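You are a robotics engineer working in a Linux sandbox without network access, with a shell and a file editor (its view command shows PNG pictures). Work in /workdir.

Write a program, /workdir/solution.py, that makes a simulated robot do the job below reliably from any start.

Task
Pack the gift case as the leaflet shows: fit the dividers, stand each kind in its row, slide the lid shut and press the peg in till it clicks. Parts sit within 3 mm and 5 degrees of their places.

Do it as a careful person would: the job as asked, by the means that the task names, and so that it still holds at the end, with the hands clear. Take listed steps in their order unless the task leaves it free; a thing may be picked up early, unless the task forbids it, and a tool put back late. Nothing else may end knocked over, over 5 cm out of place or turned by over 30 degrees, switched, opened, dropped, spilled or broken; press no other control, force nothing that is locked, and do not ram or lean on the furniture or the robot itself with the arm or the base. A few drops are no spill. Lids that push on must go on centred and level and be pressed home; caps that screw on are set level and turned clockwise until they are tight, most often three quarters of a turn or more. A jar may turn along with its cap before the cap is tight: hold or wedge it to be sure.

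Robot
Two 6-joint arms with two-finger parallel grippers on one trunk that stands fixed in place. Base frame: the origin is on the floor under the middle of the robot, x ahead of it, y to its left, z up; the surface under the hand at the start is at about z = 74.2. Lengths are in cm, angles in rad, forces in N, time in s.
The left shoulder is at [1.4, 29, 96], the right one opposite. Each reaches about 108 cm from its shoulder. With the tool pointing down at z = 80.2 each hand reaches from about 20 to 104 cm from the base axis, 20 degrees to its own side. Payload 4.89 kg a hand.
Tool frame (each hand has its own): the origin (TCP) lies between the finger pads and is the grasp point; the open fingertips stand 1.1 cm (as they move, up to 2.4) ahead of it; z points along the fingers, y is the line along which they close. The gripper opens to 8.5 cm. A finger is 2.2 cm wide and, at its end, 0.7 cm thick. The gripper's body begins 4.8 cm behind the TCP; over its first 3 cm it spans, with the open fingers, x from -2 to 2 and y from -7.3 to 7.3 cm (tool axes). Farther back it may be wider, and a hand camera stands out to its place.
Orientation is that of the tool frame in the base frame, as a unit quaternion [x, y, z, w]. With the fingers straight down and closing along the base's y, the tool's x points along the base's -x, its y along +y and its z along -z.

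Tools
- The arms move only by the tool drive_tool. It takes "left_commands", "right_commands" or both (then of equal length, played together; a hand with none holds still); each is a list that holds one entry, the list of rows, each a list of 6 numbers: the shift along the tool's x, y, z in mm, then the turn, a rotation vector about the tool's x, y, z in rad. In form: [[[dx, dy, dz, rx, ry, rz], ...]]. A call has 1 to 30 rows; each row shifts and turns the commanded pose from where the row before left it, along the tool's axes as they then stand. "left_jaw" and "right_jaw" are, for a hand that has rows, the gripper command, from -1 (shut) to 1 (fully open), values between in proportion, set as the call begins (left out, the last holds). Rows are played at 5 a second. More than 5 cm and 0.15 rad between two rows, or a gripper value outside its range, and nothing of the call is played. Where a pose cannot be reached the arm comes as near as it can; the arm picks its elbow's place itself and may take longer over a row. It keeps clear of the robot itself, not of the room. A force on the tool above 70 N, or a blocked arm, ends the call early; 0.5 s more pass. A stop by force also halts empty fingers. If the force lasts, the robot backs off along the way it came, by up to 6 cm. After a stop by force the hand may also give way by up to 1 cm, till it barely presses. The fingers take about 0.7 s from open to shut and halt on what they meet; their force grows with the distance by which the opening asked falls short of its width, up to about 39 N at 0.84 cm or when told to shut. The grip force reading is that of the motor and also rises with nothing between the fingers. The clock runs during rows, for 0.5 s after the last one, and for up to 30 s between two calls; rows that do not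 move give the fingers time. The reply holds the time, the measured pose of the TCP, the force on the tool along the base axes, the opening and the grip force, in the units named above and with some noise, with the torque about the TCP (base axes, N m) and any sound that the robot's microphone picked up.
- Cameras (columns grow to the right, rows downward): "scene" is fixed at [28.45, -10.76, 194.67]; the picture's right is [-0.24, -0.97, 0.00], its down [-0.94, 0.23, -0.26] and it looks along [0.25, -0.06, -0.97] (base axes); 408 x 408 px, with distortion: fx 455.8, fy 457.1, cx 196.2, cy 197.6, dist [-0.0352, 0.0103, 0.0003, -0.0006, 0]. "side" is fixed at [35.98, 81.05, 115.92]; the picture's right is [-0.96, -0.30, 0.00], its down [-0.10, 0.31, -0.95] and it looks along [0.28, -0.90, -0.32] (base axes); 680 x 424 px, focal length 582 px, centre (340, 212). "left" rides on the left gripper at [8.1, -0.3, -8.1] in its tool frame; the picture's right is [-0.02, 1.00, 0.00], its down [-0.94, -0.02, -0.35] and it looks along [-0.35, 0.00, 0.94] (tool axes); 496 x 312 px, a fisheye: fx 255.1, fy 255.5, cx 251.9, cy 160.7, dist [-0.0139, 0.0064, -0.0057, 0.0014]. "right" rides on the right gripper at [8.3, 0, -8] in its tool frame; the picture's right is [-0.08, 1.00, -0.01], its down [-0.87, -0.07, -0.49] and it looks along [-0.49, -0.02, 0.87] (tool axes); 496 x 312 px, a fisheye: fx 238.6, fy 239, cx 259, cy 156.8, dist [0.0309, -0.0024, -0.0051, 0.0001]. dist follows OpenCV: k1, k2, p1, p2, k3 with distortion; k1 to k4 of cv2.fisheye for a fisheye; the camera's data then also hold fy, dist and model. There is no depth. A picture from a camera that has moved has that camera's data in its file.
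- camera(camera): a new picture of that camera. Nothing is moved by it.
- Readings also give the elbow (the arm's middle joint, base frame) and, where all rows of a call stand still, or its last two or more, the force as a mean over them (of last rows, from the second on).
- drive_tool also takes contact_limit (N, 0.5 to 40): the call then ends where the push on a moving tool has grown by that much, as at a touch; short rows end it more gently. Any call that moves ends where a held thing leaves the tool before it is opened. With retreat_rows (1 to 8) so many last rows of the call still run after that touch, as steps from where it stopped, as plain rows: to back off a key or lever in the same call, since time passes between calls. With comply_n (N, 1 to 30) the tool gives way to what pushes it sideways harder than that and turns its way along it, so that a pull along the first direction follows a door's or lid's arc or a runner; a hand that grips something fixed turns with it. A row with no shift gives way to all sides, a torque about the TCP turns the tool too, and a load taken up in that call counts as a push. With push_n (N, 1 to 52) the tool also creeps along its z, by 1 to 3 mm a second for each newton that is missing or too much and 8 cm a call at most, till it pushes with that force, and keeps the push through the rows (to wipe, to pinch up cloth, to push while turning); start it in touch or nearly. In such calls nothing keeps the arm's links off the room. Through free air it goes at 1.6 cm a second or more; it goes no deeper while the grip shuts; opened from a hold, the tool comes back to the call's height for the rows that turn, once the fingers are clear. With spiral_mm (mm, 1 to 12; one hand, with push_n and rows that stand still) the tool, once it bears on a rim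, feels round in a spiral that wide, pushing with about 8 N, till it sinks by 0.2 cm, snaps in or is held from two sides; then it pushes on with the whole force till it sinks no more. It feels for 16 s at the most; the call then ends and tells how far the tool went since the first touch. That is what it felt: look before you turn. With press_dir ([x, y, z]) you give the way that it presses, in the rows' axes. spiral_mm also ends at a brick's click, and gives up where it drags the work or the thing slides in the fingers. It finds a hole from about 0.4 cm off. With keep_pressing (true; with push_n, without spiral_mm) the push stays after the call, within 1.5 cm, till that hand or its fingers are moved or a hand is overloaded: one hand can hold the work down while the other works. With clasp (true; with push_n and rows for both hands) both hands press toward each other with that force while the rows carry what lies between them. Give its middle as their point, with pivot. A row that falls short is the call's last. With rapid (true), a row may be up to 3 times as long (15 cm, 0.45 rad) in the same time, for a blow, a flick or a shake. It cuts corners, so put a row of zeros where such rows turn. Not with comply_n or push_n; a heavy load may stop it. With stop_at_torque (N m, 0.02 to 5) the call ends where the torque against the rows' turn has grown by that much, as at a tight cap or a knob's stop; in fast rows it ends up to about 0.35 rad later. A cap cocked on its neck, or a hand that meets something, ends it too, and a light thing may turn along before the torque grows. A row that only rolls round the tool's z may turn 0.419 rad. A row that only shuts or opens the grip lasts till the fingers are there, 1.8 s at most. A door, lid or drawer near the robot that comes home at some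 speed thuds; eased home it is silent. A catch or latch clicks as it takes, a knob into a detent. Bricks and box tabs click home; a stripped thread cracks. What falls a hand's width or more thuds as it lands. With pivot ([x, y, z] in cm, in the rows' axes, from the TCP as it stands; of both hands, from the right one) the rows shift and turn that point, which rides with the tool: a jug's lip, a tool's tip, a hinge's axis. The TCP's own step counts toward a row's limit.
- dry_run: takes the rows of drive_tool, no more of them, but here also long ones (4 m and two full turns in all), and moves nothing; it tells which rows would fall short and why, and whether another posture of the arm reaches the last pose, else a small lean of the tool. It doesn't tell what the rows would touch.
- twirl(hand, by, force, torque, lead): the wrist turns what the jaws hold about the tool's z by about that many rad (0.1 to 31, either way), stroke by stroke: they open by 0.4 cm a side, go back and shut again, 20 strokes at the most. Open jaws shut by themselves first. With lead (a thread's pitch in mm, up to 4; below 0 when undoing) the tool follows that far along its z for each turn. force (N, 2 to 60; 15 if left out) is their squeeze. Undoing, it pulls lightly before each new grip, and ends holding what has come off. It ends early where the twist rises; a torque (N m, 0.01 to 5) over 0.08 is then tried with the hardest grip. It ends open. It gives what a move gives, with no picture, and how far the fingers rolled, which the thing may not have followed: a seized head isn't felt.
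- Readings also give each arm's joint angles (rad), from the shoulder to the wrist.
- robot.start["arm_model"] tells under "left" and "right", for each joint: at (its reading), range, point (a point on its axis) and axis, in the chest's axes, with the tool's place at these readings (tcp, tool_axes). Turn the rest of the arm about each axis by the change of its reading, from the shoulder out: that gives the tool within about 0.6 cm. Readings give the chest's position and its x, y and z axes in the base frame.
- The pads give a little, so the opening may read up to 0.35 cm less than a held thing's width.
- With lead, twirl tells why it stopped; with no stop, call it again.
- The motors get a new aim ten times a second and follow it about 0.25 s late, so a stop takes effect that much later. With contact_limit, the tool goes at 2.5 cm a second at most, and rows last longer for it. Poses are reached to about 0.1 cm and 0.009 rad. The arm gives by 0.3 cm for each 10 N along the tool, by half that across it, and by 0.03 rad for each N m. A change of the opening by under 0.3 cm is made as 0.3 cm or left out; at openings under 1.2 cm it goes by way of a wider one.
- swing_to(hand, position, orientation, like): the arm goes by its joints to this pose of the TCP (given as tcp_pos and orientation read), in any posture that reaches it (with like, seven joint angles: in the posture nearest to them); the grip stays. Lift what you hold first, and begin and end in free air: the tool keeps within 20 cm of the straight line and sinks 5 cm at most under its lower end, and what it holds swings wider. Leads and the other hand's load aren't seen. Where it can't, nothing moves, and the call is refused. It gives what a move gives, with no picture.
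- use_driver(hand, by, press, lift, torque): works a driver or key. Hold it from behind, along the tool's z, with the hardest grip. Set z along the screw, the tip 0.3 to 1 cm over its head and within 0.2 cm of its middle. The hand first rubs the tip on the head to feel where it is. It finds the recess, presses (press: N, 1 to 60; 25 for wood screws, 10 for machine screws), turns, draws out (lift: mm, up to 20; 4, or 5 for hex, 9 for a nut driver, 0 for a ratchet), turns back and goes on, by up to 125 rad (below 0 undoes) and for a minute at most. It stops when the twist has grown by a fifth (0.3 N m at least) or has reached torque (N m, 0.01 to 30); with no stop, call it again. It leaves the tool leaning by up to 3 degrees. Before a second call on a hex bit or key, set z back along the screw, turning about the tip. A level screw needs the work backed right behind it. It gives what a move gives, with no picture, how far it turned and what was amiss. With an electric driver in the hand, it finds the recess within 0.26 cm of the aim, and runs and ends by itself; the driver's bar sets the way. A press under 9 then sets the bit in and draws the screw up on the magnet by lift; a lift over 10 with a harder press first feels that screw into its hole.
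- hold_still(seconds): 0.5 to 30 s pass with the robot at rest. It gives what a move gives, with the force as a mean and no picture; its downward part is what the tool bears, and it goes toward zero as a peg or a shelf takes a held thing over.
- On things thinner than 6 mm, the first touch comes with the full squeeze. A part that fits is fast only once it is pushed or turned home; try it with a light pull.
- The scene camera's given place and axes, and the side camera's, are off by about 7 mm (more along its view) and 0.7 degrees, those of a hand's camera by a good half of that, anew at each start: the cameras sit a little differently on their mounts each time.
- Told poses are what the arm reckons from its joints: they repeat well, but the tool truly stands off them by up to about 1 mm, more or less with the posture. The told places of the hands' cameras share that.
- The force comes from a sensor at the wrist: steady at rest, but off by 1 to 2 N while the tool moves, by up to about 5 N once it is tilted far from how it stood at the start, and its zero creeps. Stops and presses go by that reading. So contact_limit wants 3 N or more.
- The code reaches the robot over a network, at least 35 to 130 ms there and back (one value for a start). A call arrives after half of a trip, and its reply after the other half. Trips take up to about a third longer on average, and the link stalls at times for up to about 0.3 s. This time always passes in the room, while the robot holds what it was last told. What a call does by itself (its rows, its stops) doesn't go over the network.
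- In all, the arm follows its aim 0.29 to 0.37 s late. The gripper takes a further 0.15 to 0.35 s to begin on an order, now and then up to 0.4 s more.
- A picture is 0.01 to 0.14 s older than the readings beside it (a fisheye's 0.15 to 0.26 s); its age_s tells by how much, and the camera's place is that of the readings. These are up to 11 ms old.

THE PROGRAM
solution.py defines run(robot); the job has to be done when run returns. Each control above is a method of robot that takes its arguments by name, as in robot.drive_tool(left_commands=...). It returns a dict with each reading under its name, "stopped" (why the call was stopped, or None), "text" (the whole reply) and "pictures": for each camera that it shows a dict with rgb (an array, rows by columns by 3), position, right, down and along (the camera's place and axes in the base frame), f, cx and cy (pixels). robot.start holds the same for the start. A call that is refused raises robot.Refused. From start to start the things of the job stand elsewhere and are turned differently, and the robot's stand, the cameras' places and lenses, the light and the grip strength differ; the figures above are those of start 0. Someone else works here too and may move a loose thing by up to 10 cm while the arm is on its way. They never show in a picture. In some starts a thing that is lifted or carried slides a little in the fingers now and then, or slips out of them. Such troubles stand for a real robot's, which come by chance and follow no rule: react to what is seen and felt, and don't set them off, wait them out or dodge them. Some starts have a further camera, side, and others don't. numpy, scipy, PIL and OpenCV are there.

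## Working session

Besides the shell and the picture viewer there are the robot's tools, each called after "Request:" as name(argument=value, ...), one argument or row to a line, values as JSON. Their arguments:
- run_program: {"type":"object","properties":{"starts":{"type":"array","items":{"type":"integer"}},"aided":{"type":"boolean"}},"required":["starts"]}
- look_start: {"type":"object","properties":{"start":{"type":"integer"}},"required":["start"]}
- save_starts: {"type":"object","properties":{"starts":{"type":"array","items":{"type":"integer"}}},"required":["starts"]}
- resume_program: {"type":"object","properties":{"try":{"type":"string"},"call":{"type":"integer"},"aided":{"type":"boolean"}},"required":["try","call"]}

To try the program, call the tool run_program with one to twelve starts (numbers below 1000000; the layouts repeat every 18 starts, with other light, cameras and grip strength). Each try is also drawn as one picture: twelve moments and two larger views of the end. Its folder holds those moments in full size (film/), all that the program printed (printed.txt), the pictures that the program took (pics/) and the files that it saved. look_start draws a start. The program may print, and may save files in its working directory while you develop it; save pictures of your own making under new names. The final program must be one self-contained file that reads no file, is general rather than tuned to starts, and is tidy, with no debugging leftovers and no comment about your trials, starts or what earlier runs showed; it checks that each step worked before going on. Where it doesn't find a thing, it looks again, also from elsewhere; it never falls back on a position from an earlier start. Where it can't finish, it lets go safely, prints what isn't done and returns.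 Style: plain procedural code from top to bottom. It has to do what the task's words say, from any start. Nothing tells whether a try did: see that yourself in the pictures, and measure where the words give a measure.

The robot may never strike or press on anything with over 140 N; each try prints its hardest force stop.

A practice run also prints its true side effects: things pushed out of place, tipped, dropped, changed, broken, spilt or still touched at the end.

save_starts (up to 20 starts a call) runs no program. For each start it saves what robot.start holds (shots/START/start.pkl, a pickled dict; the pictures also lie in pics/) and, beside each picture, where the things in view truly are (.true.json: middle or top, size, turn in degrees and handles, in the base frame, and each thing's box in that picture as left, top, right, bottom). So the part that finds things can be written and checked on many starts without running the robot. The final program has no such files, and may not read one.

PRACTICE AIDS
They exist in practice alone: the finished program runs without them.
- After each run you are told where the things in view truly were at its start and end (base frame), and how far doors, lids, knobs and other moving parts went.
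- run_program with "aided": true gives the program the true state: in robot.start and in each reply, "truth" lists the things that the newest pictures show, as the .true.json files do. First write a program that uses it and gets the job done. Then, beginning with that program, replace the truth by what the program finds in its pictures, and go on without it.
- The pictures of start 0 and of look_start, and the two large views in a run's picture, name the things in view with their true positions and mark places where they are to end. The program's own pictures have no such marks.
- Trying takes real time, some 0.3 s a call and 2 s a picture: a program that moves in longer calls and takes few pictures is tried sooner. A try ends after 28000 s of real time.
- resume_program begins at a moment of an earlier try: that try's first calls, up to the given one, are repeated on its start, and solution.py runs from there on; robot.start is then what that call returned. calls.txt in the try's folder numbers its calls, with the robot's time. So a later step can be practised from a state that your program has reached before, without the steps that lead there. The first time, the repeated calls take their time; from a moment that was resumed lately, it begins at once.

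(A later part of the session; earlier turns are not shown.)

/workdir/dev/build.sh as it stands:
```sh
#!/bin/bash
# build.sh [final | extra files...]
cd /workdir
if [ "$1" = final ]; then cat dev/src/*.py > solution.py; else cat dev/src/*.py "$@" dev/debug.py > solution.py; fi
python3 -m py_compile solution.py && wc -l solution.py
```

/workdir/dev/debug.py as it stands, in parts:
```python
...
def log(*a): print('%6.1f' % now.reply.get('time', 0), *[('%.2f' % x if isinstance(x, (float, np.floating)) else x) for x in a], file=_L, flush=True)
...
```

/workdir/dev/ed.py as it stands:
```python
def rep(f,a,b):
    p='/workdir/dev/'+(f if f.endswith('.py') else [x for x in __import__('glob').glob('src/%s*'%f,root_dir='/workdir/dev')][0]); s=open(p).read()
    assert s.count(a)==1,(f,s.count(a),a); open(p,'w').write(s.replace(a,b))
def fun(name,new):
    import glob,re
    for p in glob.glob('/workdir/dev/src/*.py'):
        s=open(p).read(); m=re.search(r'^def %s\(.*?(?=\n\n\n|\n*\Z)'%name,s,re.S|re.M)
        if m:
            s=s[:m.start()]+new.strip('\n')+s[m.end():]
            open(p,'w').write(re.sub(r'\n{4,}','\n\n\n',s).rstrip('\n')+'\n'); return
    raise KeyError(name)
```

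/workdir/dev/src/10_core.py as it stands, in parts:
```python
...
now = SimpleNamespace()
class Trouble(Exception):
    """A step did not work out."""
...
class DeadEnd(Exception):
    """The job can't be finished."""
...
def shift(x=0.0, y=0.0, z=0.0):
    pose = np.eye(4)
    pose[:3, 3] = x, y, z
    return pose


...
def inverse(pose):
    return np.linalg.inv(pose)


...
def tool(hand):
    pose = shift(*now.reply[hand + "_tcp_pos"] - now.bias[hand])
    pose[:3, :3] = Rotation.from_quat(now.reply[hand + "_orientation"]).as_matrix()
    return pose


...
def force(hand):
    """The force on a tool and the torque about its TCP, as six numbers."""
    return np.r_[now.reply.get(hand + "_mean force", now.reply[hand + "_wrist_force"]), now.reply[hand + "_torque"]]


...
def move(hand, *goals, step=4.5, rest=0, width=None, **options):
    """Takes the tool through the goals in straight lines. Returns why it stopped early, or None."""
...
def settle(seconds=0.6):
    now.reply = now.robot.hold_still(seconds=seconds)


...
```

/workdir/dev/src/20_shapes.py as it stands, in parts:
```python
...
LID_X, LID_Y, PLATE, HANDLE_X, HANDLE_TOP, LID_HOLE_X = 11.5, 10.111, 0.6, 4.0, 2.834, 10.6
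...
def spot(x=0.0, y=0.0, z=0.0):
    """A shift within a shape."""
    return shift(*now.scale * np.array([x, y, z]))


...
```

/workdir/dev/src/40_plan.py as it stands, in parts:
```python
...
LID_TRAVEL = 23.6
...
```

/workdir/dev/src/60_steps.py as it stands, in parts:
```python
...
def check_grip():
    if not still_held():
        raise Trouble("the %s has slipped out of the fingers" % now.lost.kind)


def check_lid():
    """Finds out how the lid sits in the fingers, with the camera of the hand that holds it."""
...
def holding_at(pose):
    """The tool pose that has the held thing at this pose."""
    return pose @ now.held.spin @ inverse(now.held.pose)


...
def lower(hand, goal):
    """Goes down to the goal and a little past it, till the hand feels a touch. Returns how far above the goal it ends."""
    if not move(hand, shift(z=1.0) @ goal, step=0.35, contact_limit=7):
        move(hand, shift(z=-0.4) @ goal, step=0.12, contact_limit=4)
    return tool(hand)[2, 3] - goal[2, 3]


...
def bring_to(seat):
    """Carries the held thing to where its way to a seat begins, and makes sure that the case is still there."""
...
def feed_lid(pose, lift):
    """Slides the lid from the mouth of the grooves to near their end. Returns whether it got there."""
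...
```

```bash
cd /workdir && for r in 032_start380 032_start389 031_start360; do echo == $r; awk '/FETCH lid/{p=1} /PLACED lid/{print; p=0} p' runs/$r/log.txt | cut -c1-140; done; grep -n "LID" dev/src/*.py | head -20
```

```text
== 032_start380
 913.7 FETCH lid [ 79.5  -39.61]
 924.5   locate lid right pic 78 True 3.76 err [ 0.05  0.14 -0.02] yaw -0.2 tilt 0.0/0
 932.0   locate lid right pic 79 True 3.93 err [ 0.05  0.13 -0.02] yaw -0.3 tilt 0.0/0
 937.3  gripped lid right cost 1.03 w 2.00 2.01 slack 2.40 hold [0.   0.   3.47] [ 0.  0. -1.]
 946.9   brought pic 80 err [-0.02 -0.11 -0.  ] yaw 0.3 tilt 0.1/0
 948.2   load pic 81 err [-0.02 -0.07 -0.12] yaw 0.3 tilt 0.1/0
 960.1    touch [ 0.7  0.  -3.9] [ 74.33 -23.5   86.73]
 966.1   load pic 82 err [ 0.   -0.04 -0.11] yaw 0.2 tilt 1.3/1
 967.8    touch [ 1.2 -1.5 -1.4] [ 74.18 -29.99  86.75]
 972.7   load pic 83 err [ 0.04 -0.02 -0.08] yaw 0.2 tilt 0.1/0
 974.4    touch [ 0.6 -0.8 -1.3] [ 74.46 -29.85  86.8 ]
 979.7   load pic 84 err [ 0.02 -0.04 -0.11] yaw 0.2 tilt 0.2/0
 981.4    touch [-0.1 -1.1 -1. ] [ 74.39 -30.61  87.03]
 985.6   load pic 85 err [ 0.04 -0.   -0.12] yaw 0.4 tilt 0.4/0
 987.5    touch [ 0.5 -3.1 -0.9] [ 74.33 -30.69  86.45]
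 991.5   load pic 86 err [-0.02 -0.06 -0.1 ] yaw -0.2 tilt 0.4/0
 993.1    touch [ 1.1 -0.9 -1.2] [ 73.99 -30.2   86.82]
 998.0   load pic 87 err [-0.04 -0.1  -0.15] yaw 0.3 tilt 0.2/0
 999.9    touch [-0.4 -1.3 -0.9] [ 74.56 -29.99  86.74]
1004.8   load pic 88 err [-0.02 -0.01 -0.02] yaw 0.3 tilt 0.5/1
1006.7    touch [-0.4 -1.9 -0.8] [ 74.42 -30.58  87.27]
1011.0   load pic 89 err [-0.01 -0.05 -0.13] yaw 0.3 tilt 0.5/1
1013.0    touch [-0.4 -2.2 -1. ] [ 74.33 -30.64  86.2 ]
1015.9 !! TROUBLE the lid does not slide (pic 89)
1028.7   case left pic 90 0.97 err [-0.03  0.08 -0.03] yaw 0.3 tilt 0.0/0
1036.4 survey pic 91 case(74,-7|1.0) lid(34,-36|3.9) rack(81,22|1.7) leaf(101,13|3.2) bloc(58,-39|2.8) peg(61,-32|3.1) clut(100,-65|11.3) mi
1053.3   INSPECT pic 94 0.89 slid [ 0.06 -0.   -0.05] [ 0.   -0.34  0.  ] err [ 0.09 -0.05 -0.1 ] yaw 0.1 tilt 1.3/1
1063.9   brought pic 95 err [ 0.01 -0.09 -0.14] yaw 0.2 tilt 0.1/0
1065.1   load pic 96 err [ 0.01  0.01 -0.05] yaw 0.2 tilt 0.2/0
1087.0    touch [-0.4 -2.5 -1.8] [74.21 -7.54 86.66]
1098.7   case right pic 97 0.98 err [-0.06  0.09 -0.03] yaw 0.3 tilt 0.0/0
1098.7   locate lid right pic 97 True 1.58 err [0.05 0.1  0.07] yaw 0.4 tilt 0.0/0
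1098.7 PLACED lid 0.15
== 032_start389
 843.6 FETCH lid [ 99.69 -22.46]
 854.7   locate lid right pic 75 True 4.15 err [-0.07 -0.   -0.06] yaw -0.2 tilt 0.0/0
 861.6   locate lid right pic 76 True 4.14 err [-0.05  0.04 -0.06] yaw -0.1 tilt 0.0/0
 868.2  gripped lid right cost 3.13 w 7.86 7.95 slack 0.66 hold [-0.   -0.08  2.65] [ 0.    0.3  -0.96]
 875.7   brought pic 77 err [-0.01  0.01  0.03] yaw 0.2 tilt 0.3/0
 877.1   load pic 78 err [ 0.04  0.02 -0.  ] yaw 0.2 tilt 0.0/0
 888.7    touch [ 0.6  2.3 -4.3] [ 71.54 -13.11  86.7 ]
 896.1   load pic 79 err [-0.04 -0.03  0.04] yaw 0.3 tilt 0.5/0
 897.8    touch [ 0.5  0.9 -3. ] [ 72.91 -21.86  86.69]
 902.1   load pic 80 err [-0.04 -0.03 -0.02] yaw 0.2 tilt 0.3/1
 907.4    touch [-1.3  2.  -2.8] [ 72.6  -18.17  86.64]
 914.5   load pic 81 err [-0.05  0.02  0.03] yaw -0.2 tilt 0.3/1
 930.3    touch [-0.5  2.6 -2.1] [70.11 -4.4  86.53]
 940.0   load pic 82 err [-0.03  0.04 -0.03] yaw 0.2 tilt 0.2/0
 941.7    touch [-0.1  0.7 -2.8] [ 73.15 -21.82  86.39]
 945.8   load pic 83 err [-0.01  0.01  0.02] yaw 0.2 tilt 0.2/0
 947.5    touch [ 0.   2.2 -2.9] [ 72.69 -21.43  86.64]
 952.4   load pic 84 err [-0.01 -0.03 -0.  ] yaw 0.1 tilt 0.4/0
 954.4    touch [ 0.   2.1 -2.7] [ 73.29 -21.32  86.71]
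 959.3   load pic 85 err [-0.01 -0.01  0.01] yaw 0.2 tilt 0.2/0
 961.2    touch [ 0.5  1.3 -3.1] [ 73.12 -21.7   87.21]
 965.6   load pic 86 err [-0.04 -0.04 -0.01] yaw 0.1 tilt 0.3/0
 967.5    touch [ 0.1  0.3 -2.7] [ 73.08 -21.79  86.19]
 970.5 !! TROUBLE the lid does not slide (pic 86)
 982.7   case left pic 87 0.99 err [-0.05 -0.04 -0.05] yaw 0.1 tilt 0.0/0
 990.1 survey pic 88 case(69,1|1.0) lid(33,-36|4.1) rack(77,34|2.2) leaf(103,20|3.2) bloc(67,-32|2.2) peg(67,-20|3.0) clut(118,-41|11.5) mis
1008.8   INSPECT pic 91 0.93 slid [ 0.   -0.04 -0.04] [ 0.12  0.   -0.  ] err [-0.04 -0.04 -0.04] yaw 0.2 tilt 16.7/17
1019.0   brought pic 92 err [-0.03  0.01 -0.11] yaw -0.3 tilt 0.1/0
1020.4   load pic 93 err [-0.01  0.01 -0.08] yaw -0.3 tilt 0.2/0
1042.0    touch [ 0.  -0.1 -2.9] [69.07  0.58 86.64]
1052.5   case right pic 94 0.84 err [-0.04 -0.06 -0.05] yaw 0.2 tilt 0.0/0
1052.5   locate lid right pic 94 True 1.83 err [-0.06  0.01  0.05] yaw 0.1 tilt 0.0/0
1052.5 PLACED lid 0.08
== 031_start360
1310.3 FETCH lid [ 73.74 -56.07]
1321.3   locate lid right pic 114 True 4.15 err [-0.07  0.01  0.05] yaw 0.1 tilt 0.0/0
1330.0   locate lid right pic 115 True 4.11 err [-0.07  0.04  0.05] yaw 0.1 tilt 0.0/0
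1335.5  gripped lid right cost 0.51 w 2.09 2.12 slack 2.40 hold [0.   0.   3.51] [ 0.  0. -1.]
1344.0   brought pic 116 err [-0.09 -0.06  0.08] yaw -0.5 tilt 0.1/0
1345.3   load pic 117 err [-0.09 -0.06  0.09] yaw -0.5 tilt 0.8/0
1348.2    touch [0.3 0.4 0.4] [ 44.   -21.6   88.19]
1352.3   load pic 118 err [-0.05  0.04  0.01] yaw -0.5 tilt 0.2/1
1369.0    touch [ 2.  -1.  -0.6] [ 61.33 -19.74  88.12]
1377.8   load pic 119 err [-0.01  0.02  0.03] yaw -0.0 tilt 0.2/0
1379.7    touch [0.6 0.5 0. ] [ 44.74 -21.69  88.09]
1385.1   load pic 120 err [-0.04 -0.02  0.03] yaw -0.0 tilt 0.8/0
1386.8    touch [ 0.7  0.7 -0.8] [ 44.89 -21.58  88.42]
1392.3   load pic 121 err [-0.04 -0.05  0.07] yaw 0.5 tilt 0.8/1
1394.0    touch [-1.2  0.5 -0.1] [ 43.96 -21.71  87.85]
1398.1   load pic 122 err [ 0.02 -0.02 -0.01] yaw -0.2 tilt 0.5/0
1400.0    touch [ 0.3 -1.5 -0.4] [ 44.68 -21.28  88.21]
1405.6   load pic 123 err [-0.   -0.08  0.02] yaw -0.2 tilt 0.2/0
1407.5    touch [ 0.3  1.1 -1. ] [ 44.49 -21.82  88.15]
1412.5   load pic 124 err [-0.08  0.    0.08] yaw -0.2 tilt 0.2/0
1414.4    touch [-0.6  0.1  0. ] [ 44.06 -21.69  88.66]
1418.5   load pic 125 err [0.02 0.02 0.04] yaw 0.1 tilt 0.4/0
1420.4    touch [-0.3 -0.1 -0.4] [ 44.03 -21.66  87.66]
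1423.5 !! TROUBLE the lid does not slide (pic 125)
1435.4   case left pic 126 0.98 err [-0.01 -0.01  0.03] yaw -0.3 tilt 0.0/0
1443.5 survey pic 127 case(69,-19|1.0) rack(78,11|2.3) lid(34,-36|4.1) leaf(95,-5|3.5) bloc(51,-49|3.0) peg(62,-37|3.2) clut(97,-76|7.4) mis
1461.4   INSPECT pic 130 0.97 slid [ 0.04 -0.    0.  ] [ 0.   -0.48  0.  ] err [ 0.    0.03 -0.03] yaw 0.1 tilt 0.7/1
1472.7   brought pic 131 err [-0.07 -0.01  0.03] yaw -0.3 tilt 0.2/0
1473.9   load pic 132 err [-0.06 -0.01  0.05] yaw -0.3 tilt 0.6/0
1496.8    touch [ 1.   0.1 -0.5] [ 68.06 -19.14  88.03]
1507.8   case right pic 133 0.98 err [-0.04  0.    0.03] yaw -0.4 tilt 0.0/0
1507.8   locate lid right pic 133 True 1.80 err [-0.03 -0.04  0.09] yaw -0.2 tilt 0.0/0
1507.8 PLACED lid 0.07
dev/src/20_shapes.py:14:LID_X, LID_Y, PLATE, HANDLE_X, HANDLE_TOP, LID_HOLE_X = 11.5, 10.111, 0.6, 4.0, 2.834, 10.6
dev/src/20_shapes.py:91:    plate = rectangle(0.8 - LID_X, LID_X, -LID_Y, LID_Y, PLATE)
dev/src/20_shapes.py:92:    return shape([box(-LID_X, LID_X, -LID_Y, LID_Y, 0, PLATE), box(-HANDLE_X, HANDLE_X, -1, 1, PLATE, HANDLE_TOP)],
dev/src/20_shapes.py:93:                 [outline(plate, False), outline([(-LID_X, 9.7, PLATE), (-LID_X, -9.7, PLATE)], False, 1.0),
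dev/src/20_shapes.py:94:                  outline(arrow, spacing=0.3), outline(circle(0.47, PLATE, 16, LID_HOLE_X)[::-1])],
dev/src/40_plan.py:6:LID_TRAVEL = 23.6
dev/src/40_plan.py:158:        return np.array([pose, pose @ spot(LID_TRAVEL / 2), pose @ spot(LID_TRAVEL), pose @ spot(LID_TRAVEL, 0, 3)])
dev/src/40_plan.py:254:    return [spot(HOLE_X - LID_HOLE_X, 0, GROOVE) if kind == "lid" else spot(HOLE_X, 0, PEG_SET)]
dev/src/60_steps.py:386:        mouth, in_fingers = holding_at(pose @ spot(LID_TRAVEL, aside, lift + 0.12)), now.held.pose
```

```bash
cd /workdir && cat dev/src/10_core.py
```

```text
"""Packs the gift case: dividers, three rows of goods, sliding lid, locking peg.

Lengths are in cm and angles in rad. A pose is a 4 x 4 matrix in the base frame.
"""
from collections import Counter
from contextlib import suppress
from dataclasses import make_dataclass
from functools import lru_cache
from itertools import islice
from types import SimpleNamespace

import cv2
import numpy as np
from scipy.optimize import least_squares
from scipy.spatial import ConvexHull
from scipy.spatial.transform import Rotation

HANDS = ("left", "right")
SIDE = {"left": 1.0, "right": -1.0}
OTHER = {"left": "right", "right": "left"}
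PARKING = {"left": (34, 36), "right": (34, -36)}
FULL_OPENING = 8.52
FINGERS_DOWN = np.diag([-1.0, 1.0, -1.0, 1.0])

# What the program knows at the moment: the robot, its last readings and the things on the table.
now = SimpleNamespace()


class Trouble(Exception):
    """A step did not work out."""


class NoGrip(Trouble):
    """No hand can take a thing as it lies."""


class DeadEnd(Exception):
    """The job can't be finished."""


# ---------------------------------------------------------------- poses

def shift(x=0.0, y=0.0, z=0.0):
    pose = np.eye(4)
    pose[:3, 3] = x, y, z
    return pose


def turn(x=0.0, y=0.0, z=0.0):
    pose = np.eye(4)
    pose[:3, :3] = cv2.Rodrigues(np.array([x, y, z], float))[0]
    return pose


def inverse(pose):
    return np.linalg.inv(pose)


def apply(pose, points):
    return np.asarray(points, float) @ pose[:3, :3].T + pose[:3, 3]


def length(vector):
    return np.linalg.norm(vector, axis=-1)


def unit(vector):
    return vector / np.maximum(length(vector), 1e-12)[..., None]


def wrap(angle):
    return (angle + np.pi) % (2 * np.pi) - np.pi


def heading(pose):
    return np.arctan2(pose[1, 0], pose[0, 0])


def rotation_of(pose):
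    return Rotation.from_matrix(pose[:3, :3]).as_rotvec()


def tilt_of(pose):
    return np.arccos(np.clip(pose[2, 2], -1, 1))


def at_height(pose, z):
    return shift(z=z - pose[2, 3]) @ pose


def swing(start, end):
    """The shortest rotation vector that takes one unit vector to another."""
    axis = np.cross(start, end)
    return unit(axis) * np.arctan2(length(axis), np.dot(start, end))


# ---------------------------------------------------------------- arms

UPPER_ARM, FOREARM, WRIST_OFFSET, WRIST_LINK, TOOL_LENGTH = 42.5, 39.2, 13.4, 10.0, 24.2


def posture(hand, poses):
    """Elbow-up inverse kinematics for one pose or a stack of them; spare is the reach left over."""
    side, base = SIDE[hand], now.shoulder[hand]
    along = poses[..., :3, 2]
    wrist = poses[..., :3, 3] - TOOL_LENGTH * along
    out = wrist - base
    bearing = np.arctan2(out[..., 1], out[..., 0])
    bearing = bearing + side * np.arcsin(WRIST_OFFSET / np.maximum(length(out[..., :2]), WRIST_OFFSET))
    normal = np.stack([-np.sin(bearing), np.cos(bearing), 0 * bearing], -1)
    link = unit(np.cross(along, normal))
    knuckle = wrist - WRIST_LINK * link
    forearm_end = knuckle + side * WRIST_OFFSET * normal
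    span = length(forearm_end - base)
    line = unit(forearm_end - base)
    ahead = np.minimum((span ** 2 + UPPER_ARM ** 2 - FOREARM ** 2) / (2 * span), UPPER_ARM)[..., None]
    elbow = base + line * ahead + np.cross(line, normal) * np.sqrt(UPPER_ARM ** 2 - ahead ** 2)
    roll = np.arctan2(-(poses[..., :3, 1] * link).sum(-1), -(poses[..., :3, 0] * link).sum(-1))
    spare = UPPER_ARM + FOREARM - span
    sound = (span > 20) & (abs(roll) < 2.98) & (abs((along * normal).sum(-1)) < 0.9) & (abs(bearing) < 1.9)
    sound &= np.minimum(*(length(joint[..., :2] - PARKING[OTHER[hand]]) for joint in (wrist, forearm_end))) > 24
    return SimpleNamespace(spare=np.where(sound, spare, -99.0), yaw=bearing + roll, roll=roll,
                           wrist=wrist, knuckle=knuckle, forearm_end=forearm_end, elbow=elbow)


def reaches(hand, poses, spare=0.5):
    return posture(hand, poses).spare > spare


def within_reach(hand, pose, pivot=None):
    """The pose, leant back toward the shoulder about a pivot as far as the arm needs."""
    pivot = pose[:3, 3] if pivot is None else pivot
    axis = unit(np.cross(pivot - now.shoulder[hand], [0, 0, 1]))
    leant = np.array([shift(*pivot) @ turn(*lean * axis) @ shift(*-pivot) @ pose for lean in np.arange(0, 0.9, 0.03)])
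    return leant[np.argmax(reaches(hand, leant))]


def tool(hand):
    pose = shift(*now.reply[hand + "_tcp_pos"] - now.bias[hand])
    pose[:3, :3] = Rotation.from_quat(now.reply[hand + "_orientation"]).as_matrix()
    return pose


def opening(hand):
    return now.reply[hand + "_width"]


def force(hand):
    """The force on a tool and the torque about its TCP, as six numbers."""
    return np.r_[now.reply.get(hand + "_mean force", now.reply[hand + "_wrist_force"]), now.reply[hand + "_torque"]]


def coordinates(hand, pose):
    """Place, lean and yaw of a tool pose; the yaw is counted the way the wrist has to turn to get there."""
    lean = swing([0, 0, -1.0], pose[:3, 2])
    yaw = heading(turn(*-lean) @ pose @ FINGERS_DOWN)
    wound = posture(hand, pose).yaw
    return np.r_[pose[:3, 3], apply(turn(z=-yaw), lean)[:2], wound + wrap(yaw - wound)]


def between(hand, start, end, step):
    """Poses from start (left out) to end, a row's worth apart."""
    a, b = coordinates(hand, start), coordinates(hand, end)
    count = int(max(1, np.ceil(length((b - a)[:3]) / step), np.ceil(length((b - a)[3:]) / 0.145)))
    while True:
        poses = [shift(*c[:3]) @ turn(z=c[5]) @ turn(*c[3:5]) @ FINGERS_DOWN for c in np.linspace(a, b, count + 1)]
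        if max(length(rotation_of(inverse(p) @ q)) for p, q in zip(poses, poses[1:])) < min(0.148, 0.06 * step):
            return poses[1:]
        count += 1 + count // 10


def drive(hand, rows, **options):
    now.reply = now.robot.drive_tool(**{hand + "_commands": [np.asarray(rows, float).tolist()]}, **options)
    now.clicks += any(sound in str(now.reply.get("heard")) for sound in ("click", "snap"))
    return now.reply["stopped"]


def move(hand, *goals, step=4.5, rest=0, width=None, **options):
    """Takes the tool through the goals in straight lines. Returns why it stopped early, or None."""
    poses = [now.aim[hand]]
    for goal in goals:
        if abs(goal - poses[-1]).max() > 1e-4:
            poses += between(hand, poses[-1], goal, step)
    poses += [goals[-1]] * max(rest, width is not None and len(poses) < 2)
    steps = [inverse(p) @ q for p, q in zip(poses, poses[1:])]
    rows = [np.r_[10 * s[:3, 3], rotation_of(s)] for s in steps]
    if width is not None:
        options[hand + "_jaw"] = float(np.clip(2 * width / FULL_OPENING - 1, -1, 1))
    stopped = None
    while rows and not stopped:
        stopped = drive(hand, rows[:30], **options)
        rows = rows[30:]
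    # The commanded pose is not reported: it is tracked here, and drawn toward the measured one.
    error = inverse(goals[-1]) @ tool(hand)
    if stopped or length(error[:3, 3]) > 0.3 or length(rotation_of(error)) > 0.025:
        now.aim[hand] = tool(hand)
    else:
        now.aim[hand] = goals[-1] @ shift(*0.35 * error[:3, 3]) @ turn(*0.35 * rotation_of(error))
    return stopped


def set_opening(hand, width):
    drive(hand, [[0] * 6], **{hand + "_jaw": float(np.clip(2 * width / FULL_OPENING - 1, -1, 1))})
    return opening(hand)


def settle(seconds=0.6):
    now.reply = now.robot.hold_still(seconds=seconds)


def begin(robot):
    vars(now).clear()
    now.robot, now.reply = robot, robot.start
    chest = np.array(robot.start["chest position"])
    now.shoulder = {hand: chest + robot.start["arm_model"][hand]["point"][0] for hand in HANDS}
    now.camera_fix = {camera: np.zeros(6) for camera in ("scene",) + HANDS}
    now.bias = {camera: np.zeros(3) for camera in now.camera_fix}
    now.aim = {hand: tool(hand) for hand in HANDS}
    now.scale, now.table, now.table_colour = 1.0, 74.2, (3.0, 0.03, 100, 140)
    now.wall, now.chance = np.array([0, -1.0, 200]), np.random.default_rng(0)
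    now.things, now.ruled_out, now.balance, now.clicks = [], [], {}, 0
    now.case = now.held = now.lost = now.rack_home = now.good_stand = None
```

```bash
cd /workdir && cat > dev/x11.py <<'EOF'

# ---- practice only: maps the mouth of the grooves
def slide_lid(seat):
    hand = now.held.hand; bring_to(seat); check_lid(); rg = np.random.default_rng(1)
    pose = now.case.pose @ seat; outward = pose[:3, 0]
    for k in range(40):
        aside, lift = (0, rg.uniform(-0.1, 0.6)) if k < 20 else (rg.uniform(-0.3, 0.3), 0.25)
        mouth = holding_at(pose @ spot(LID_TRAVEL, aside, lift))
        move(hand, mouth, step=0.5, rest=3, contact_limit=5)
        idle = force(hand)
        n0 = (inverse(pose) @ tool(hand) @ now.held.pose @ spot(-LID_X))[:3, 3]
        stopped = move(hand, holding_at(pose @ spot(21.5, aside, lift)), step=0.15, contact_limit=5.5); settle()
        e = inverse(pose) @ tool(hand) @ now.held.pose
        log('TRY %5.2f %5.2f' % (aside, lift), 'nose0', n0[1:], 'nose', (e @ spot(-LID_X))[:3, 3], 'STOP' if stopped else 'in  ', ((force(hand) - idle)[:3] @ pose[:3, :3]).round(1))
        move(hand, shift(*outward * ((mouth - now.aim[hand])[:3, 3] @ outward)) @ now.aim[hand], step=0.8)
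    check_lid()
    raise DeadEnd('test over')
def tidy_up(): pass
EOF
dev/build.sh dev/x_state.py dev/x11.py
```

```text
2244 solution.py
```

Request:
resume_program(
  try="032_start380",
  call=484,
  aided=true,
)

```text
start 380: the program ran to its end; ended at 1200 s after 183 calls; force stops 0; side effects: yd case lid is still touched; picture: runs/036_start380/film.png
truly, at the start (base frame, cm): pine gift case middle [74.2, -7.0, 78.8], turned -90.0 degrees; long divider middle [76.2, 23.9, 76.3], turned 63.0 degrees; short divider middle [82.4, 20.8, 76.3], turned 63.0 degrees; long divider middle [79.3, 22.4, 76.3], turned 63.0 degrees; short divider middle [85.4, 19.2, 76.3], turned 63.0 degrees; small oil bottle middle [68.7, 23.7, 77.5], turned 39.0 degrees; small oil bottle middle [58.2, 27.2, 77.5], turned 169.0 degrees; small oil bottle middle [51.5, -20.1, 77.5], turned -19.0 degrees; small honey jar middle [54.9, -49.7, 77.2], turned -15.0 degrees; small honey jar middle [81.4, 38.9, 77.2], turned -136.0 degrees; small honey jar middle [51.5, -10.2, 77.2], turned 46.0 degrees; round paprika tin middle [64.4, 10.5, 77.2], turned -127.0 degrees; round paprika tin middle [57.9, 4.1, 77.2], turned -92.0 degrees; round paprika tin middle [47.0, -34.0, 77.2], turned -112.0 degrees; sliding lid middle [79.6, -39.8, 74.6], turned 51.0 degrees; red locking peg middle [61.5, -30.7, 74.1], turned 152.0 degrees
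truly, at the end (base frame, cm): pine gift case middle [74.3, -6.9, 78.8], turned -90.0 degrees; long divider middle [77.5, -6.5, 76.5], turned 90.0 degrees; short divider middle [74.2, -2.9, 76.5], turned 1.0 degrees; long divider middle [71.0, -6.5, 76.5], turned 90.0 degrees; short divider middle [74.3, -10.1, 76.5], turned 0.0 degrees; small oil bottle middle [80.7, -6.5, 78.3], turned 24.0 degrees; small oil bottle middle [80.8, -13.8, 78.3], turned 89.0 degrees; small oil bottle middle [80.8, 0.6, 78.3], turned 11.0 degrees; small honey jar middle [74.4, -13.8, 78.0], turned 46.0 degrees; small honey jar middle [74.3, -6.4, 78.0], turned -135.0 degrees; small honey jar middle [74.2, 0.6, 78.0], turned -18.0 degrees; round paprika tin middle [67.7, -6.6, 78.0], turned -77.0 degrees; round paprika tin middle [67.7, -13.8, 78.0], turned -21.0 degrees; round paprika tin middle [67.7, 0.6, 78.0], turned -152.0 degrees; sliding lid middle [74.1, -31.1, 84.7], turned -90.0 degrees; red locking peg middle [61.5, -30.7, 74.1], turned 152.0 degrees
Stopped: test over. Not done: lid, peg, locking.
```

```bash
cd /workdir && grep "load pic" runs/036_start380/log.txt; grep TRY runs/036_start380/log.txt | head -20 | sort -k4 -n | cut -c1-150; echo;  grep TRY runs/036_start380/log.txt | tail -20 | sort -k3 -n | cut -c1-150
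```

```text
 949.4   load pic 3 err [-0.02 -0.01 -0.13] yaw -0.0 tilt 0.1/0
1199.6   load pic 4 err [ 0.05 -0.03 -0.07] yaw 0.5 tilt 1.9/2
1014.2 TRY  0.00 -0.08 nose0 [-0.06 -0.06] nose [11.56 -0.06 -0.09] STOP [1.  0.5 0.4]
1057.4 TRY  0.00 -0.01 nose0 [-0.    0.03] nose [11.54 -0.01  0.  ] STOP [0.  0.  1.2]
 968.3 TRY  0.00  0.00 nose0 [-0.04 -0.02] nose [10.02 -0.02  0.03] in   [-0.2 -0.1 -0.8]
1068.5 TRY  0.00  0.04 nose0 [0.1  0.02] nose [11.53 -0.03 -0.02] STOP [ 1.7 -0.5 -0.2]
1074.1 TRY  0.00  0.08 nose0 [0.09 0.06] nose [11.52 -0.03  0.07] STOP [ 1.3 -0.4 -0.1]
1046.3 TRY  0.00  0.11 nose0 [0.02 0.12] nose [11.52  0.02  0.13] STOP [0.9 0.6 0. ]
 981.8 TRY  0.00  0.12 nose0 [-0.01  0.14] nose [10.05 -0.08  0.08] in   [ 0.5 -0.4  0.1]
1033.2 TRY  0.00  0.13 nose0 [-0.05  0.14] nose [11.56 -0.05  0.15] STOP [ 1.8 -1.3  0. ]
1063.0 TRY  0.00  0.18 nose0 [-0.07  0.18] nose [11.57  0.02  0.16] STOP [ 0.6 -0.4 -0.4]
1002.9 TRY  0.00  0.19 nose0 [-0.1   0.19] nose [11.55 -0.    0.18] STOP [ 0.8  0.5 -0.3]
 989.3 TRY  0.00  0.20 nose0 [0.04 0.22] nose [10.02 -0.03  0.18] in   [ 1.2 -0.1 -1.1]
1051.9 TRY  0.00  0.22 nose0 [0.03 0.11] nose [11.57  0.01  0.2 ] STOP [ 1.7 -0.3 -0.3]
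 955.2 TRY  0.00  0.26 nose0 [0.05 0.26] nose [11.51  0.07  0.26] STOP [ 1.6  0.1 -0.6]
1008.7 TRY  0.00  0.28 nose0 [0.01 0.32] nose [11.42  0.05  0.3 ] STOP [1.2 0.3 0.2]
1027.7 TRY  0.00  0.28 nose0 [0.   0.31] nose [11.39  0.    0.29] STOP [0.4 0.1 0.6]
1021.5 TRY  0.00  0.43 nose0 [0.05 0.43] nose [9.99 0.   0.44] in   [-0.2 -0.2  0.5]
1040.3 TRY  0.00  0.45 nose0 [0.01 0.44] nose [10.    0.04  0.4 ] in   [ 0.6 -0.3 -0.2]
 997.0 TRY  0.00  0.48 nose0 [0.12 0.49] nose [10.1   0.06  0.37] in   [ 0.2  0.3 -2.1]
 974.5 TRY  0.00  0.56 nose0 [-0.01  0.59] nose [11.52  0.09  0.57] STOP [1.7 0.4 0.2]
 960.9 TRY  0.00  0.57 nose0 [-0.15  0.64] nose [11.58 -0.05  0.56] STOP [ 1.7 -0.4 -0.1]

1178.0 TRY -0.28  0.25 nose0 [-0.27  0.31] nose [10.82 -0.07  0.23] STOP [-0.2  1.5  0.6]
1197.6 TRY -0.26  0.25 nose0 [-0.27  0.31] nose [11.48 -0.31  0.17] STOP [ 1.1 -0.5 -0.6]
1146.5 TRY -0.23  0.25 nose0 [-0.15  0.26] nose [11.44 -0.15  0.24] STOP [ 0.5 -0.  -0.1]
1127.5 TRY -0.20  0.25 nose0 [-0.15  0.23] nose [11.48 -0.22  0.2 ] STOP [ 0.1 -0.6  0.6]
1085.2 TRY -0.13  0.25 nose0 [-0.07  0.19] nose [11.5  -0.17  0.19] STOP [ 1.5 -0.3 -0.5]
1121.8 TRY -0.13  0.25 nose0 [-0.05  0.22] nose [11.52 -0.19  0.14] STOP [ 1.1 -0.  -0.3]
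1191.3 TRY -0.02  0.25 nose0 [-0.06  0.37] nose [10.   -0.07  0.32] in   [ 0.1  1.  -0.6]
1090.7 TRY -0.01  0.25 nose0 [0.02 0.29] nose [11.51  0.01  0.29] STOP [ 1.2 -0.2  0.8]
1140.5 TRY  0.01  0.25 nose0 [0.03 0.24] nose [10.02  0.03  0.28] in   [-0.3 -0.9 -0.4]
1115.7 TRY  0.02  0.25 nose0 [0.02 0.3 ] nose [10.03 -0.07  0.33] in   [-0.9  0.4 -0.8]
1183.9 TRY  0.02  0.25 nose0 [-0.    0.26] nose [11.48 -0.02  0.17] STOP [1.4 0.3 0.1]
1152.3 TRY  0.07  0.25 nose0 [0.1  0.26] nose [11.48  0.05  0.27] STOP [ 1.8 -0.1  0.3]
1165.1 TRY  0.07  0.25 nose0 [0.12 0.33] nose [9.99 0.06 0.33] in   [ 0.5 -0.1  0.4]
1108.5 TRY  0.13  0.25 nose0 [0.14 0.19] nose [11.5   0.12  0.26] STOP [ 1.  -0.3  0.6]
1079.6 TRY  0.15  0.25 nose0 [0.09 0.23] nose [11.57  0.23  0.15] STOP [ 1.6  0.  -0.5]
1158.1 TRY  0.17  0.25 nose0 [0.17 0.22] nose [11.51  0.18  0.17] STOP [ 1.6  0.  -0.1]
1171.2 TRY  0.25  0.25 nose0 [0.2  0.18] nose [11.47  0.26  0.27] STOP [ 2.3  0.5 -0.6]
1102.9 TRY  0.28  0.25 nose0 [0.29 0.24] nose [11.51  0.27  0.21] STOP [0.6 0.3 0.5]
1133.2 TRY  0.28  0.25 nose0 [0.3  0.28] nose [11.51  0.29  0.22] STOP [ 0.7  0.1 -0.2]
1096.8 TRY  0.29  0.25 nose0 [0.38 0.33] nose [11.02  0.34  0.3 ] STOP [-0.1 -0.1 -0.4]
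```

```bash
cd /workdir && cat > /tmp/e.py <<'EOF'
exec(open('/workdir/dev/ed.py').read())
fun('slide_lid', '''def slide_lid(seat):
    """Feeds the lid's nose into the grooves and slides it to the end stop; where it catches, it tries higher and lower."""
    hand = now.held.hand
    bring_to(seat)
    pose = now.case.pose @ seat
    outward = pose[:3, 0]
    for aside in (0, 0, -0.12, 0.12):
        check_lid()
        line, in_fingers = pose @ spot(0, aside), now.held.pose
        for lift in (0.1, 0.2, 0, 0.3, -0.1, 0.4, -0.2):
            mouth = holding_at(line @ spot(LID_TRAVEL, 0, lift))
            if move(hand, mouth, step=0.5, rest=3, contact_limit=5):
                raise Trouble("something is in the lid's way")
            if feed_lid(line, lift):
                move(hand, holding_at(line @ spot(-0.6)), step=0.12, contact_limit=6)
                check_grip()
                return let_go(pose)
            move(hand, shift(*outward * ((mouth - now.aim[hand])[:3, 3] @ outward)) @ now.aim[hand], step=0.8)
            now.held.pose = in_fingers
    raise Trouble("the lid does not slide")
''')
EOF
python3 /tmp/e.py; cat > dev/x10.py <<'EOF'

# ---- practice only: feeds the lid in and out with small errors
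_slide, _cl, _lg = slide_lid, check_lid, let_go
def slide_lid(seat):
    global check_lid, let_go, bring_to
    hand = now.held.hand; bring_to(seat); rg = np.random.default_rng(1); start = now.aim[hand]; cl = check_lid
    outward = now.case.pose[:3, 0]
    def check_lid():
        now.held.pose = _TR.get('lid0', now.held.pose); cl(); _TR['lid0'] = now.held.pose
        now.held.pose = now.held.pose @ shift(0, *err)
    def let_go(p): log('  END AT', (inverse(p) @ tool(hand) @ _TR['lid0'])[:3, 3])
    def bring_to(s): pass
    for k in range(8):
        err = rg.normal(0, 0.08, 2) * (k > 0); log('TRY', err)
        _slide(seat)
        move(hand, shift(*outward * ((start - now.aim[hand])[:3, 3] @ outward)) @ now.aim[hand], step=0.8)
    raise DeadEnd('test over')
def tidy_up(): pass
EOF
dev/build.sh dev/x_state.py dev/x10.py
```

```text
2246 solution.py
```

Request:
resume_program(
  try="032_start380",
  call=484,
  aided=true,
)

```text
start 380: the program ran to its end; ended at 1361 s after 220 calls; force stops 0; side effects: yd case lid is still touched; picture: runs/037_start380/film.png
truly, at the start (base frame, cm): pine gift case middle [74.2, -7.0, 78.8], turned -90.0 degrees; long divider middle [76.2, 23.9, 76.3], turned 63.0 degrees; short divider middle [82.4, 20.8, 76.3], turned 63.0 degrees; long divider middle [79.3, 22.4, 76.3], turned 63.0 degrees; short divider middle [85.4, 19.2, 76.3], turned 63.0 degrees; small oil bottle middle [68.7, 23.7, 77.5], turned 39.0 degrees; small oil bottle middle [58.2, 27.2, 77.5], turned 169.0 degrees; small oil bottle middle [51.5, -20.1, 77.5], turned -19.0 degrees; small honey jar middle [54.9, -49.7, 77.2], turned -15.0 degrees; small honey jar middle [81.4, 38.9, 77.2], turned -136.0 degrees;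 small honey jar middle [51.5, -10.2, 77.2], turned 46.0 degrees; round paprika tin middle [64.4, 10.5, 77.2], turned -127.0 degrees; round paprika tin middle [57.9, 4.1, 77.2], turned -92.0 degrees; round paprika tin middle [47.0, -34.0, 77.2], turned -112.0 degrees; sliding lid middle [79.6, -39.8, 74.6], turned 51.0 degrees; red locking peg middle [61.5, -30.7, 74.1], turned 152.0 degrees
truly, at the end (base frame, cm): pine gift case middle [74.3, -6.9, 78.8], turned -90.0 degrees; long divider middle [77.6, -6.5, 76.5], turned 90.0 degrees; short divider middle [74.3, -3.0, 76.5], turned 1.0 degrees; long divider middle [71.0, -6.6, 76.5], turned 90.0 degrees; short divider middle [74.4, -10.1, 76.5], turned 0.0 degrees; small oil bottle middle [80.7, -6.6, 78.3], turned 24.0 degrees; small oil bottle middle [80.8, -13.8, 78.3], turned 89.0 degrees; small oil bottle middle [80.9, 0.5, 78.3], turned 11.0 degrees; small honey jar middle [74.4, -13.8, 78.0], turned 46.0 degrees; small honey jar middle [74.3, -6.4, 78.0], turned -135.0 degrees; small honey jar middle [74.3, 0.5, 78.0], turned -18.0 degrees; round paprika tin middle [67.7, -6.6, 78.0], turned -77.0 degrees; round paprika tin middle [67.7, -13.8, 78.0], turned -21.0 degrees; round paprika tin middle [67.7, 0.6, 78.0], turned -152.0 degrees; sliding lid middle [74.4, -30.9, 84.6], turned -90.0 degrees; red locking peg middle [61.5, -30.7, 74.1], turned 152.0 degrees
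Stopped: test over. Not done: lid, peg, locking.
```

```bash
cd /workdir && grep -v "touch" runs/037_start380/log.txt | awk '/feed/{l=$0; if ($0 ~ /\[23\./) {printf "x"; next} else {n++; next}} /FED False/{if(n>0) print l; n=0; next} /FED True/{print "  fed in", n, "steps"; n=0; next} {print}' | cut -c1-150
```

```text
 913.7 FETCH lid [ 79.5  -39.61]
 924.9   locate lid right pic 0 True 3.75 err [ 0.05  0.11 -0.02] yaw -0.3 tilt 0.0/0
 932.4   locate lid right pic 1 True 3.90 err [ 0.03  0.15 -0.02] yaw -0.3 tilt 0.0/0
 938.5  gripped lid right cost 1.03 w 2.00 2.04 slack 2.40 hold [0.   0.   3.47] [ 0.  0. -1.]
 948.1   brought pic 2 err [ 0.02 -0.16 -0.07] yaw 0.2 tilt 0.2/0
 948.1 TRY [0. 0.]
 949.4   load pic 3 err [ 0.02 -0.07 -0.1 ] yaw 0.2 tilt 0.2/0
  fed in 8 steps
 989.5   END AT [ 0.07  0.06 -0.02]
 996.2 TRY [ 0.03 -0.1 ]
 997.4   load pic 4 err [ 0.02  0.01 -0.1 ] yaw 0.2 tilt 0.5/0
  fed in 12 steps
1050.3   END AT [ 0.05 -0.14 -0.03]
1057.1 TRY [0.07 0.04]
1058.2   load pic 5 err [-0.03 -0.09 -0.18] yaw 0.3 tilt 1.3/0
xx  fed in 8 steps
1109.3   END AT [ 0.06 -0.1  -0.2 ]
1116.0 TRY [-0.04  0.05]
1117.2   load pic 6 err [ 0.03  0.04 -0.05] yaw 0.5 tilt 0.3/0
x  fed in 9 steps
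1165.7   END AT [-0.03 -0.02 -0.11]
1172.4 TRY [0.03 0.02]
1173.6   load pic 7 err [ 0.02 -0.02 -0.09] yaw 0.4 tilt 0.2/0
  fed in 8 steps
1212.5   END AT [ 0.03 -0.03 -0.13]
1219.2 TRY [0.   0.04]
1220.4   load pic 8 err [-0.04 -0.05 -0.16] yaw 0.4 tilt 0.8/0
  fed in 8 steps
1258.5   END AT [-0.   -0.01 -0.01]
1265.2 TRY [-0.06 -0.01]
1266.4   load pic 9 err [-0.02 -0.05 -0.07] yaw 0.6 tilt 0.7/1
  fed in 8 steps
1304.1   END AT [ 0.02  0.05 -0.01]
1310.8 TRY [-0.04  0.05]
1312.0   load pic 10 err [-0.04 -0.04 -0.17] yaw -0.3 tilt 0.7/0
  fed in 9 steps
1354.5   END AT [ 0.02  0.11 -0.1 ]
1361.3 END cpu 2.81 MB 159
```

```bash
cd /workdir && awk '$1>996 && $1<1051' runs/037_start380/log.txt | cut -c1-130;  awk '$1>1311' runs/037_start380/log.txt | cut -c1-130; cat > dev/lidlog.sh <<'EOF'
grep -v "touch" $1/log.txt | awk '/feed/{l=$0; if ($0 ~ /\[23\./) {printf "x"; next} else {n++; next}} /FED False/{if(n>0) print l; n=0; next} /FED True/{print "  fed in", n, "steps"; n=0; next} {print}' | cut -c1-130
EOF
```

```text
 996.2 TRY [ 0.03 -0.1 ]
 997.4   load pic 4 err [ 0.02  0.01 -0.1 ] yaw 0.2 tilt 0.5/0
1003.8      feed [21.44 -0.04  0.16] [ 0.  -0.  -0.2] F [ 0.1  0.1 -0.6] T [-0.   -0.05  0.03]
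1009.1      feed [18.95 -0.03  0.2 ] [ 0.  -0.  -0.2] F [-0.6  0.7 -0.2] T [-0.09 -0.15  0.02]
1009.1    touch [ 0.3 -0.2 -1.3] [ 74.28 -24.22  86.71]
1012.8      feed [16.73 -0.06  0.14] [ 0.  -0.  -0.1] F [-0.8  0.1 -0.2] T [-0.06 -0.09  0.02]
1013.9    touch [-0.3 -0.3 -1.3] [ 74.3  -24.3   86.72]
1016.4      feed [16.8  -0.05  0.16] [-0.  -0.2 -0.1] F [-1.3  0.  -1.3] T [-0.29  0.02  0.05]
1017.5    touch [-0.2 -1.  -1.7] [ 74.32 -24.71  86.72]
1019.8      feed [17.22 -0.03  0.18] [-0.4 -0.4  0.4] F [-0.5 -0.  -1.2] T [-0.15 -0.17  0.05]
1023.9      feed [16.01 -0.06  0.13] [-0.7 -0.6  0.4] F [-0.   0.   1.8] T [ 0.11  0.19 -0.09]
1023.9    touch [ 0.3  0.  -2.6] [ 74.31 -22.35  86.66]
1026.9      feed [14.85 -0.08  0.09] [-1.1 -0.8  0.3] F [-1.3  0.4 -1.4] T [ 0.17 -0.15 -0.02]
1031.5      feed [13.11 -0.05  0.05] [-0.6 -0.3  0. ] F [ 0.1  0.3 -0.3] T [ 0.01 -0.    0.01]
1035.6      feed [10.03 -0.09  0.04] [-0.5 -0.2  0. ] F [-0.2  1.  -0.9] T [-0.17  0.05  0.  ]
1039.5      feed [ 7.01 -0.08 -0.  ] [-0.5 -0.2  0. ] F [-0.1  0.7  1. ] T [-0.03  0.03  0.  ]
1043.3      feed [ 3.98 -0.14  0.01] [-0.6 -0.2  0. ] F [0.3 0.3 0.3] T [0.12 0.08 0.01]
1047.3      feed [ 0.97 -0.14 -0.04] [-0.9 -0.3  0.1] F [ 0.2  0.3 -0.5] T [0.06 0.03 0.  ]
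1047.3   FED True
1047.3    touch [ 0.4 -2.7 -0.3] [74.18 -7.57 86.54]
1050.3   END AT [ 0.05 -0.14 -0.03]
1312.0   load pic 10 err [-0.04 -0.04 -0.17] yaw -0.3 tilt 0.7/0
1318.3      feed [21.47  0.11  0.03] [ 0.2 -0.2  0.2] F [-0.   0.4 -1. ] T [-0.09 -0.12  0.04]
1323.6      feed [18.87  0.11  0.04] [ 0.2 -0.1  0.2] F [0.2 0.6 0. ] T [-0.16 -0.09 -0.03]
1327.7      feed [15.87  0.04 -0.  ] [-0.3 -0.4 -0.1] F [ 0.3  0.6 -1.4] T [ 0.3  -0.16  0.06]
1327.7    touch [ 1.  -0.6 -3.3] [ 74.48 -22.35  86.81]
1330.6      feed [14.9   0.12 -0.  ] [-0.4 -0.4  0.1] F [ 0.6  0.3 -1.9] T [-0.2   0.11 -0.12]
1335.2      feed [13.09  0.05 -0.12] [-0.2 -0.5  0. ] F [-0.6 -0.1  1.3] T [ 0.11  0.03 -0.04]
1339.2      feed [10.16  0.06 -0.14] [-0.1 -0.6 -0.3] F [-0.1 -0.2  0.3] T [ 0.04 -0.01  0.02]
1343.3      feed [ 7.06  0.03 -0.19] [-0.1 -0.6 -0.3] F [-0.4 -0.3  0.2] T [ 0.05 -0.09  0.01]
1347.4      feed [ 4.1   0.04 -0.2 ] [-0.1 -0.6 -0.1] F [-0.3 -1.1  2.4] T [ 0.12 -0.04 -0.01]
1351.5      feed [ 1.1   0.09 -0.12] [ 0.2 -0.2 -0.1] F [-0.6 -0.8 -0.5] T [-0.17 -0.18  0.05]
1351.5   FED True
1351.5    touch [-0.6 -2.1 -0.9] [74.36 -7.53 86.72]
1354.5   END AT [ 0.02  0.11 -0.1 ]
1361.3 END cpu 2.81 MB 159
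```

Request:
resume_program(
  try="032_start389",
  call=450,
  aided=true,
)

```text
start 389: the program ran to its end; ended at 1323 s after 240 calls; force stops 0; side effects: yd case lid is still touched; picture: runs/038_start389/film.png
truly, at the start (base frame, cm): pine gift case middle [69.0, 1.1, 79.8], turned -80.0 degrees; long divider middle [72.4, 34.0, 77.4], turned 88.0 degrees; short divider middle [79.2, 33.7, 77.4], turned 88.0 degrees; long divider middle [75.8, 33.8, 77.4], turned -92.0 degrees; short divider middle [82.5, 33.6, 77.4], turned 88.0 degrees; small oil bottle middle [51.3, 14.4, 78.4], turned 35.0 degrees; small oil bottle middle [51.2, 40.4, 78.4], turned -84.0 degrees; small oil bottle middle [59.8, -31.8, 78.4], turned -160.0 degrees; small honey jar middle [84.1, 14.6, 78.2], turned -18.0 degrees; small honey jar middle [71.9, -42.8, 78.2], turned 39.0 degrees; small honey jar middle [55.0, 26.8, 78.2], turned 60.0 degrees; round paprika tin middle [64.3, 19.3, 78.2], turned 37.0 degrees; round paprika tin middle [54.7, -15.6, 78.2], turned 123.0 degrees; round paprika tin middle [57.9, -23.8, 78.2], turned -135.0 degrees; sliding lid middle [99.8, -22.4, 75.7], turned -73.0 degrees; red locking peg middle [68.1, -18.3, 75.2], turned -33.0 degrees
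truly, at the end (base frame, cm): pine gift case middle [69.0, 1.1, 79.8], turned -80.0 degrees; long divider middle [65.8, 0.9, 77.6], turned 100.0 degrees; short divider middle [68.4, 4.9, 77.6], turned 10.0 degrees; long divider middle [72.2, 2.0, 77.6], turned -80.0 degrees; short divider middle [69.6, -2.1, 77.6], turned 10.0 degrees; small oil bottle middle [75.4, 2.6, 79.2], turned 35.0 degrees; small oil bottle middle [74.0, 9.6, 79.2], turned -54.0 degrees; small oil bottle middle [76.6, -4.4, 79.2], turned 175.0 degrees; small honey jar middle [69.0, 1.4, 79.0], turned -18.0 degrees; small honey jar middle [70.4, -5.5, 79.0], turned -16.0 degrees; small honey jar middle [67.8, 8.4, 79.0], turned -9.0 degrees; round paprika tin middle [62.6, 0.3, 79.0], turned 92.0 degrees; round paprika tin middle [63.9, -6.7, 79.0], turned -171.0 degrees; round paprika tin middle [61.3, 7.3, 79.0], turned -165.0 degrees; sliding lid middle [73.4, -22.5, 85.0], turned -80.0 degrees; peg block middle [68.0, -31.8, 76.3], turned -152.0 degrees
Stopped: test over. Not done: lid, peg, locking.
```

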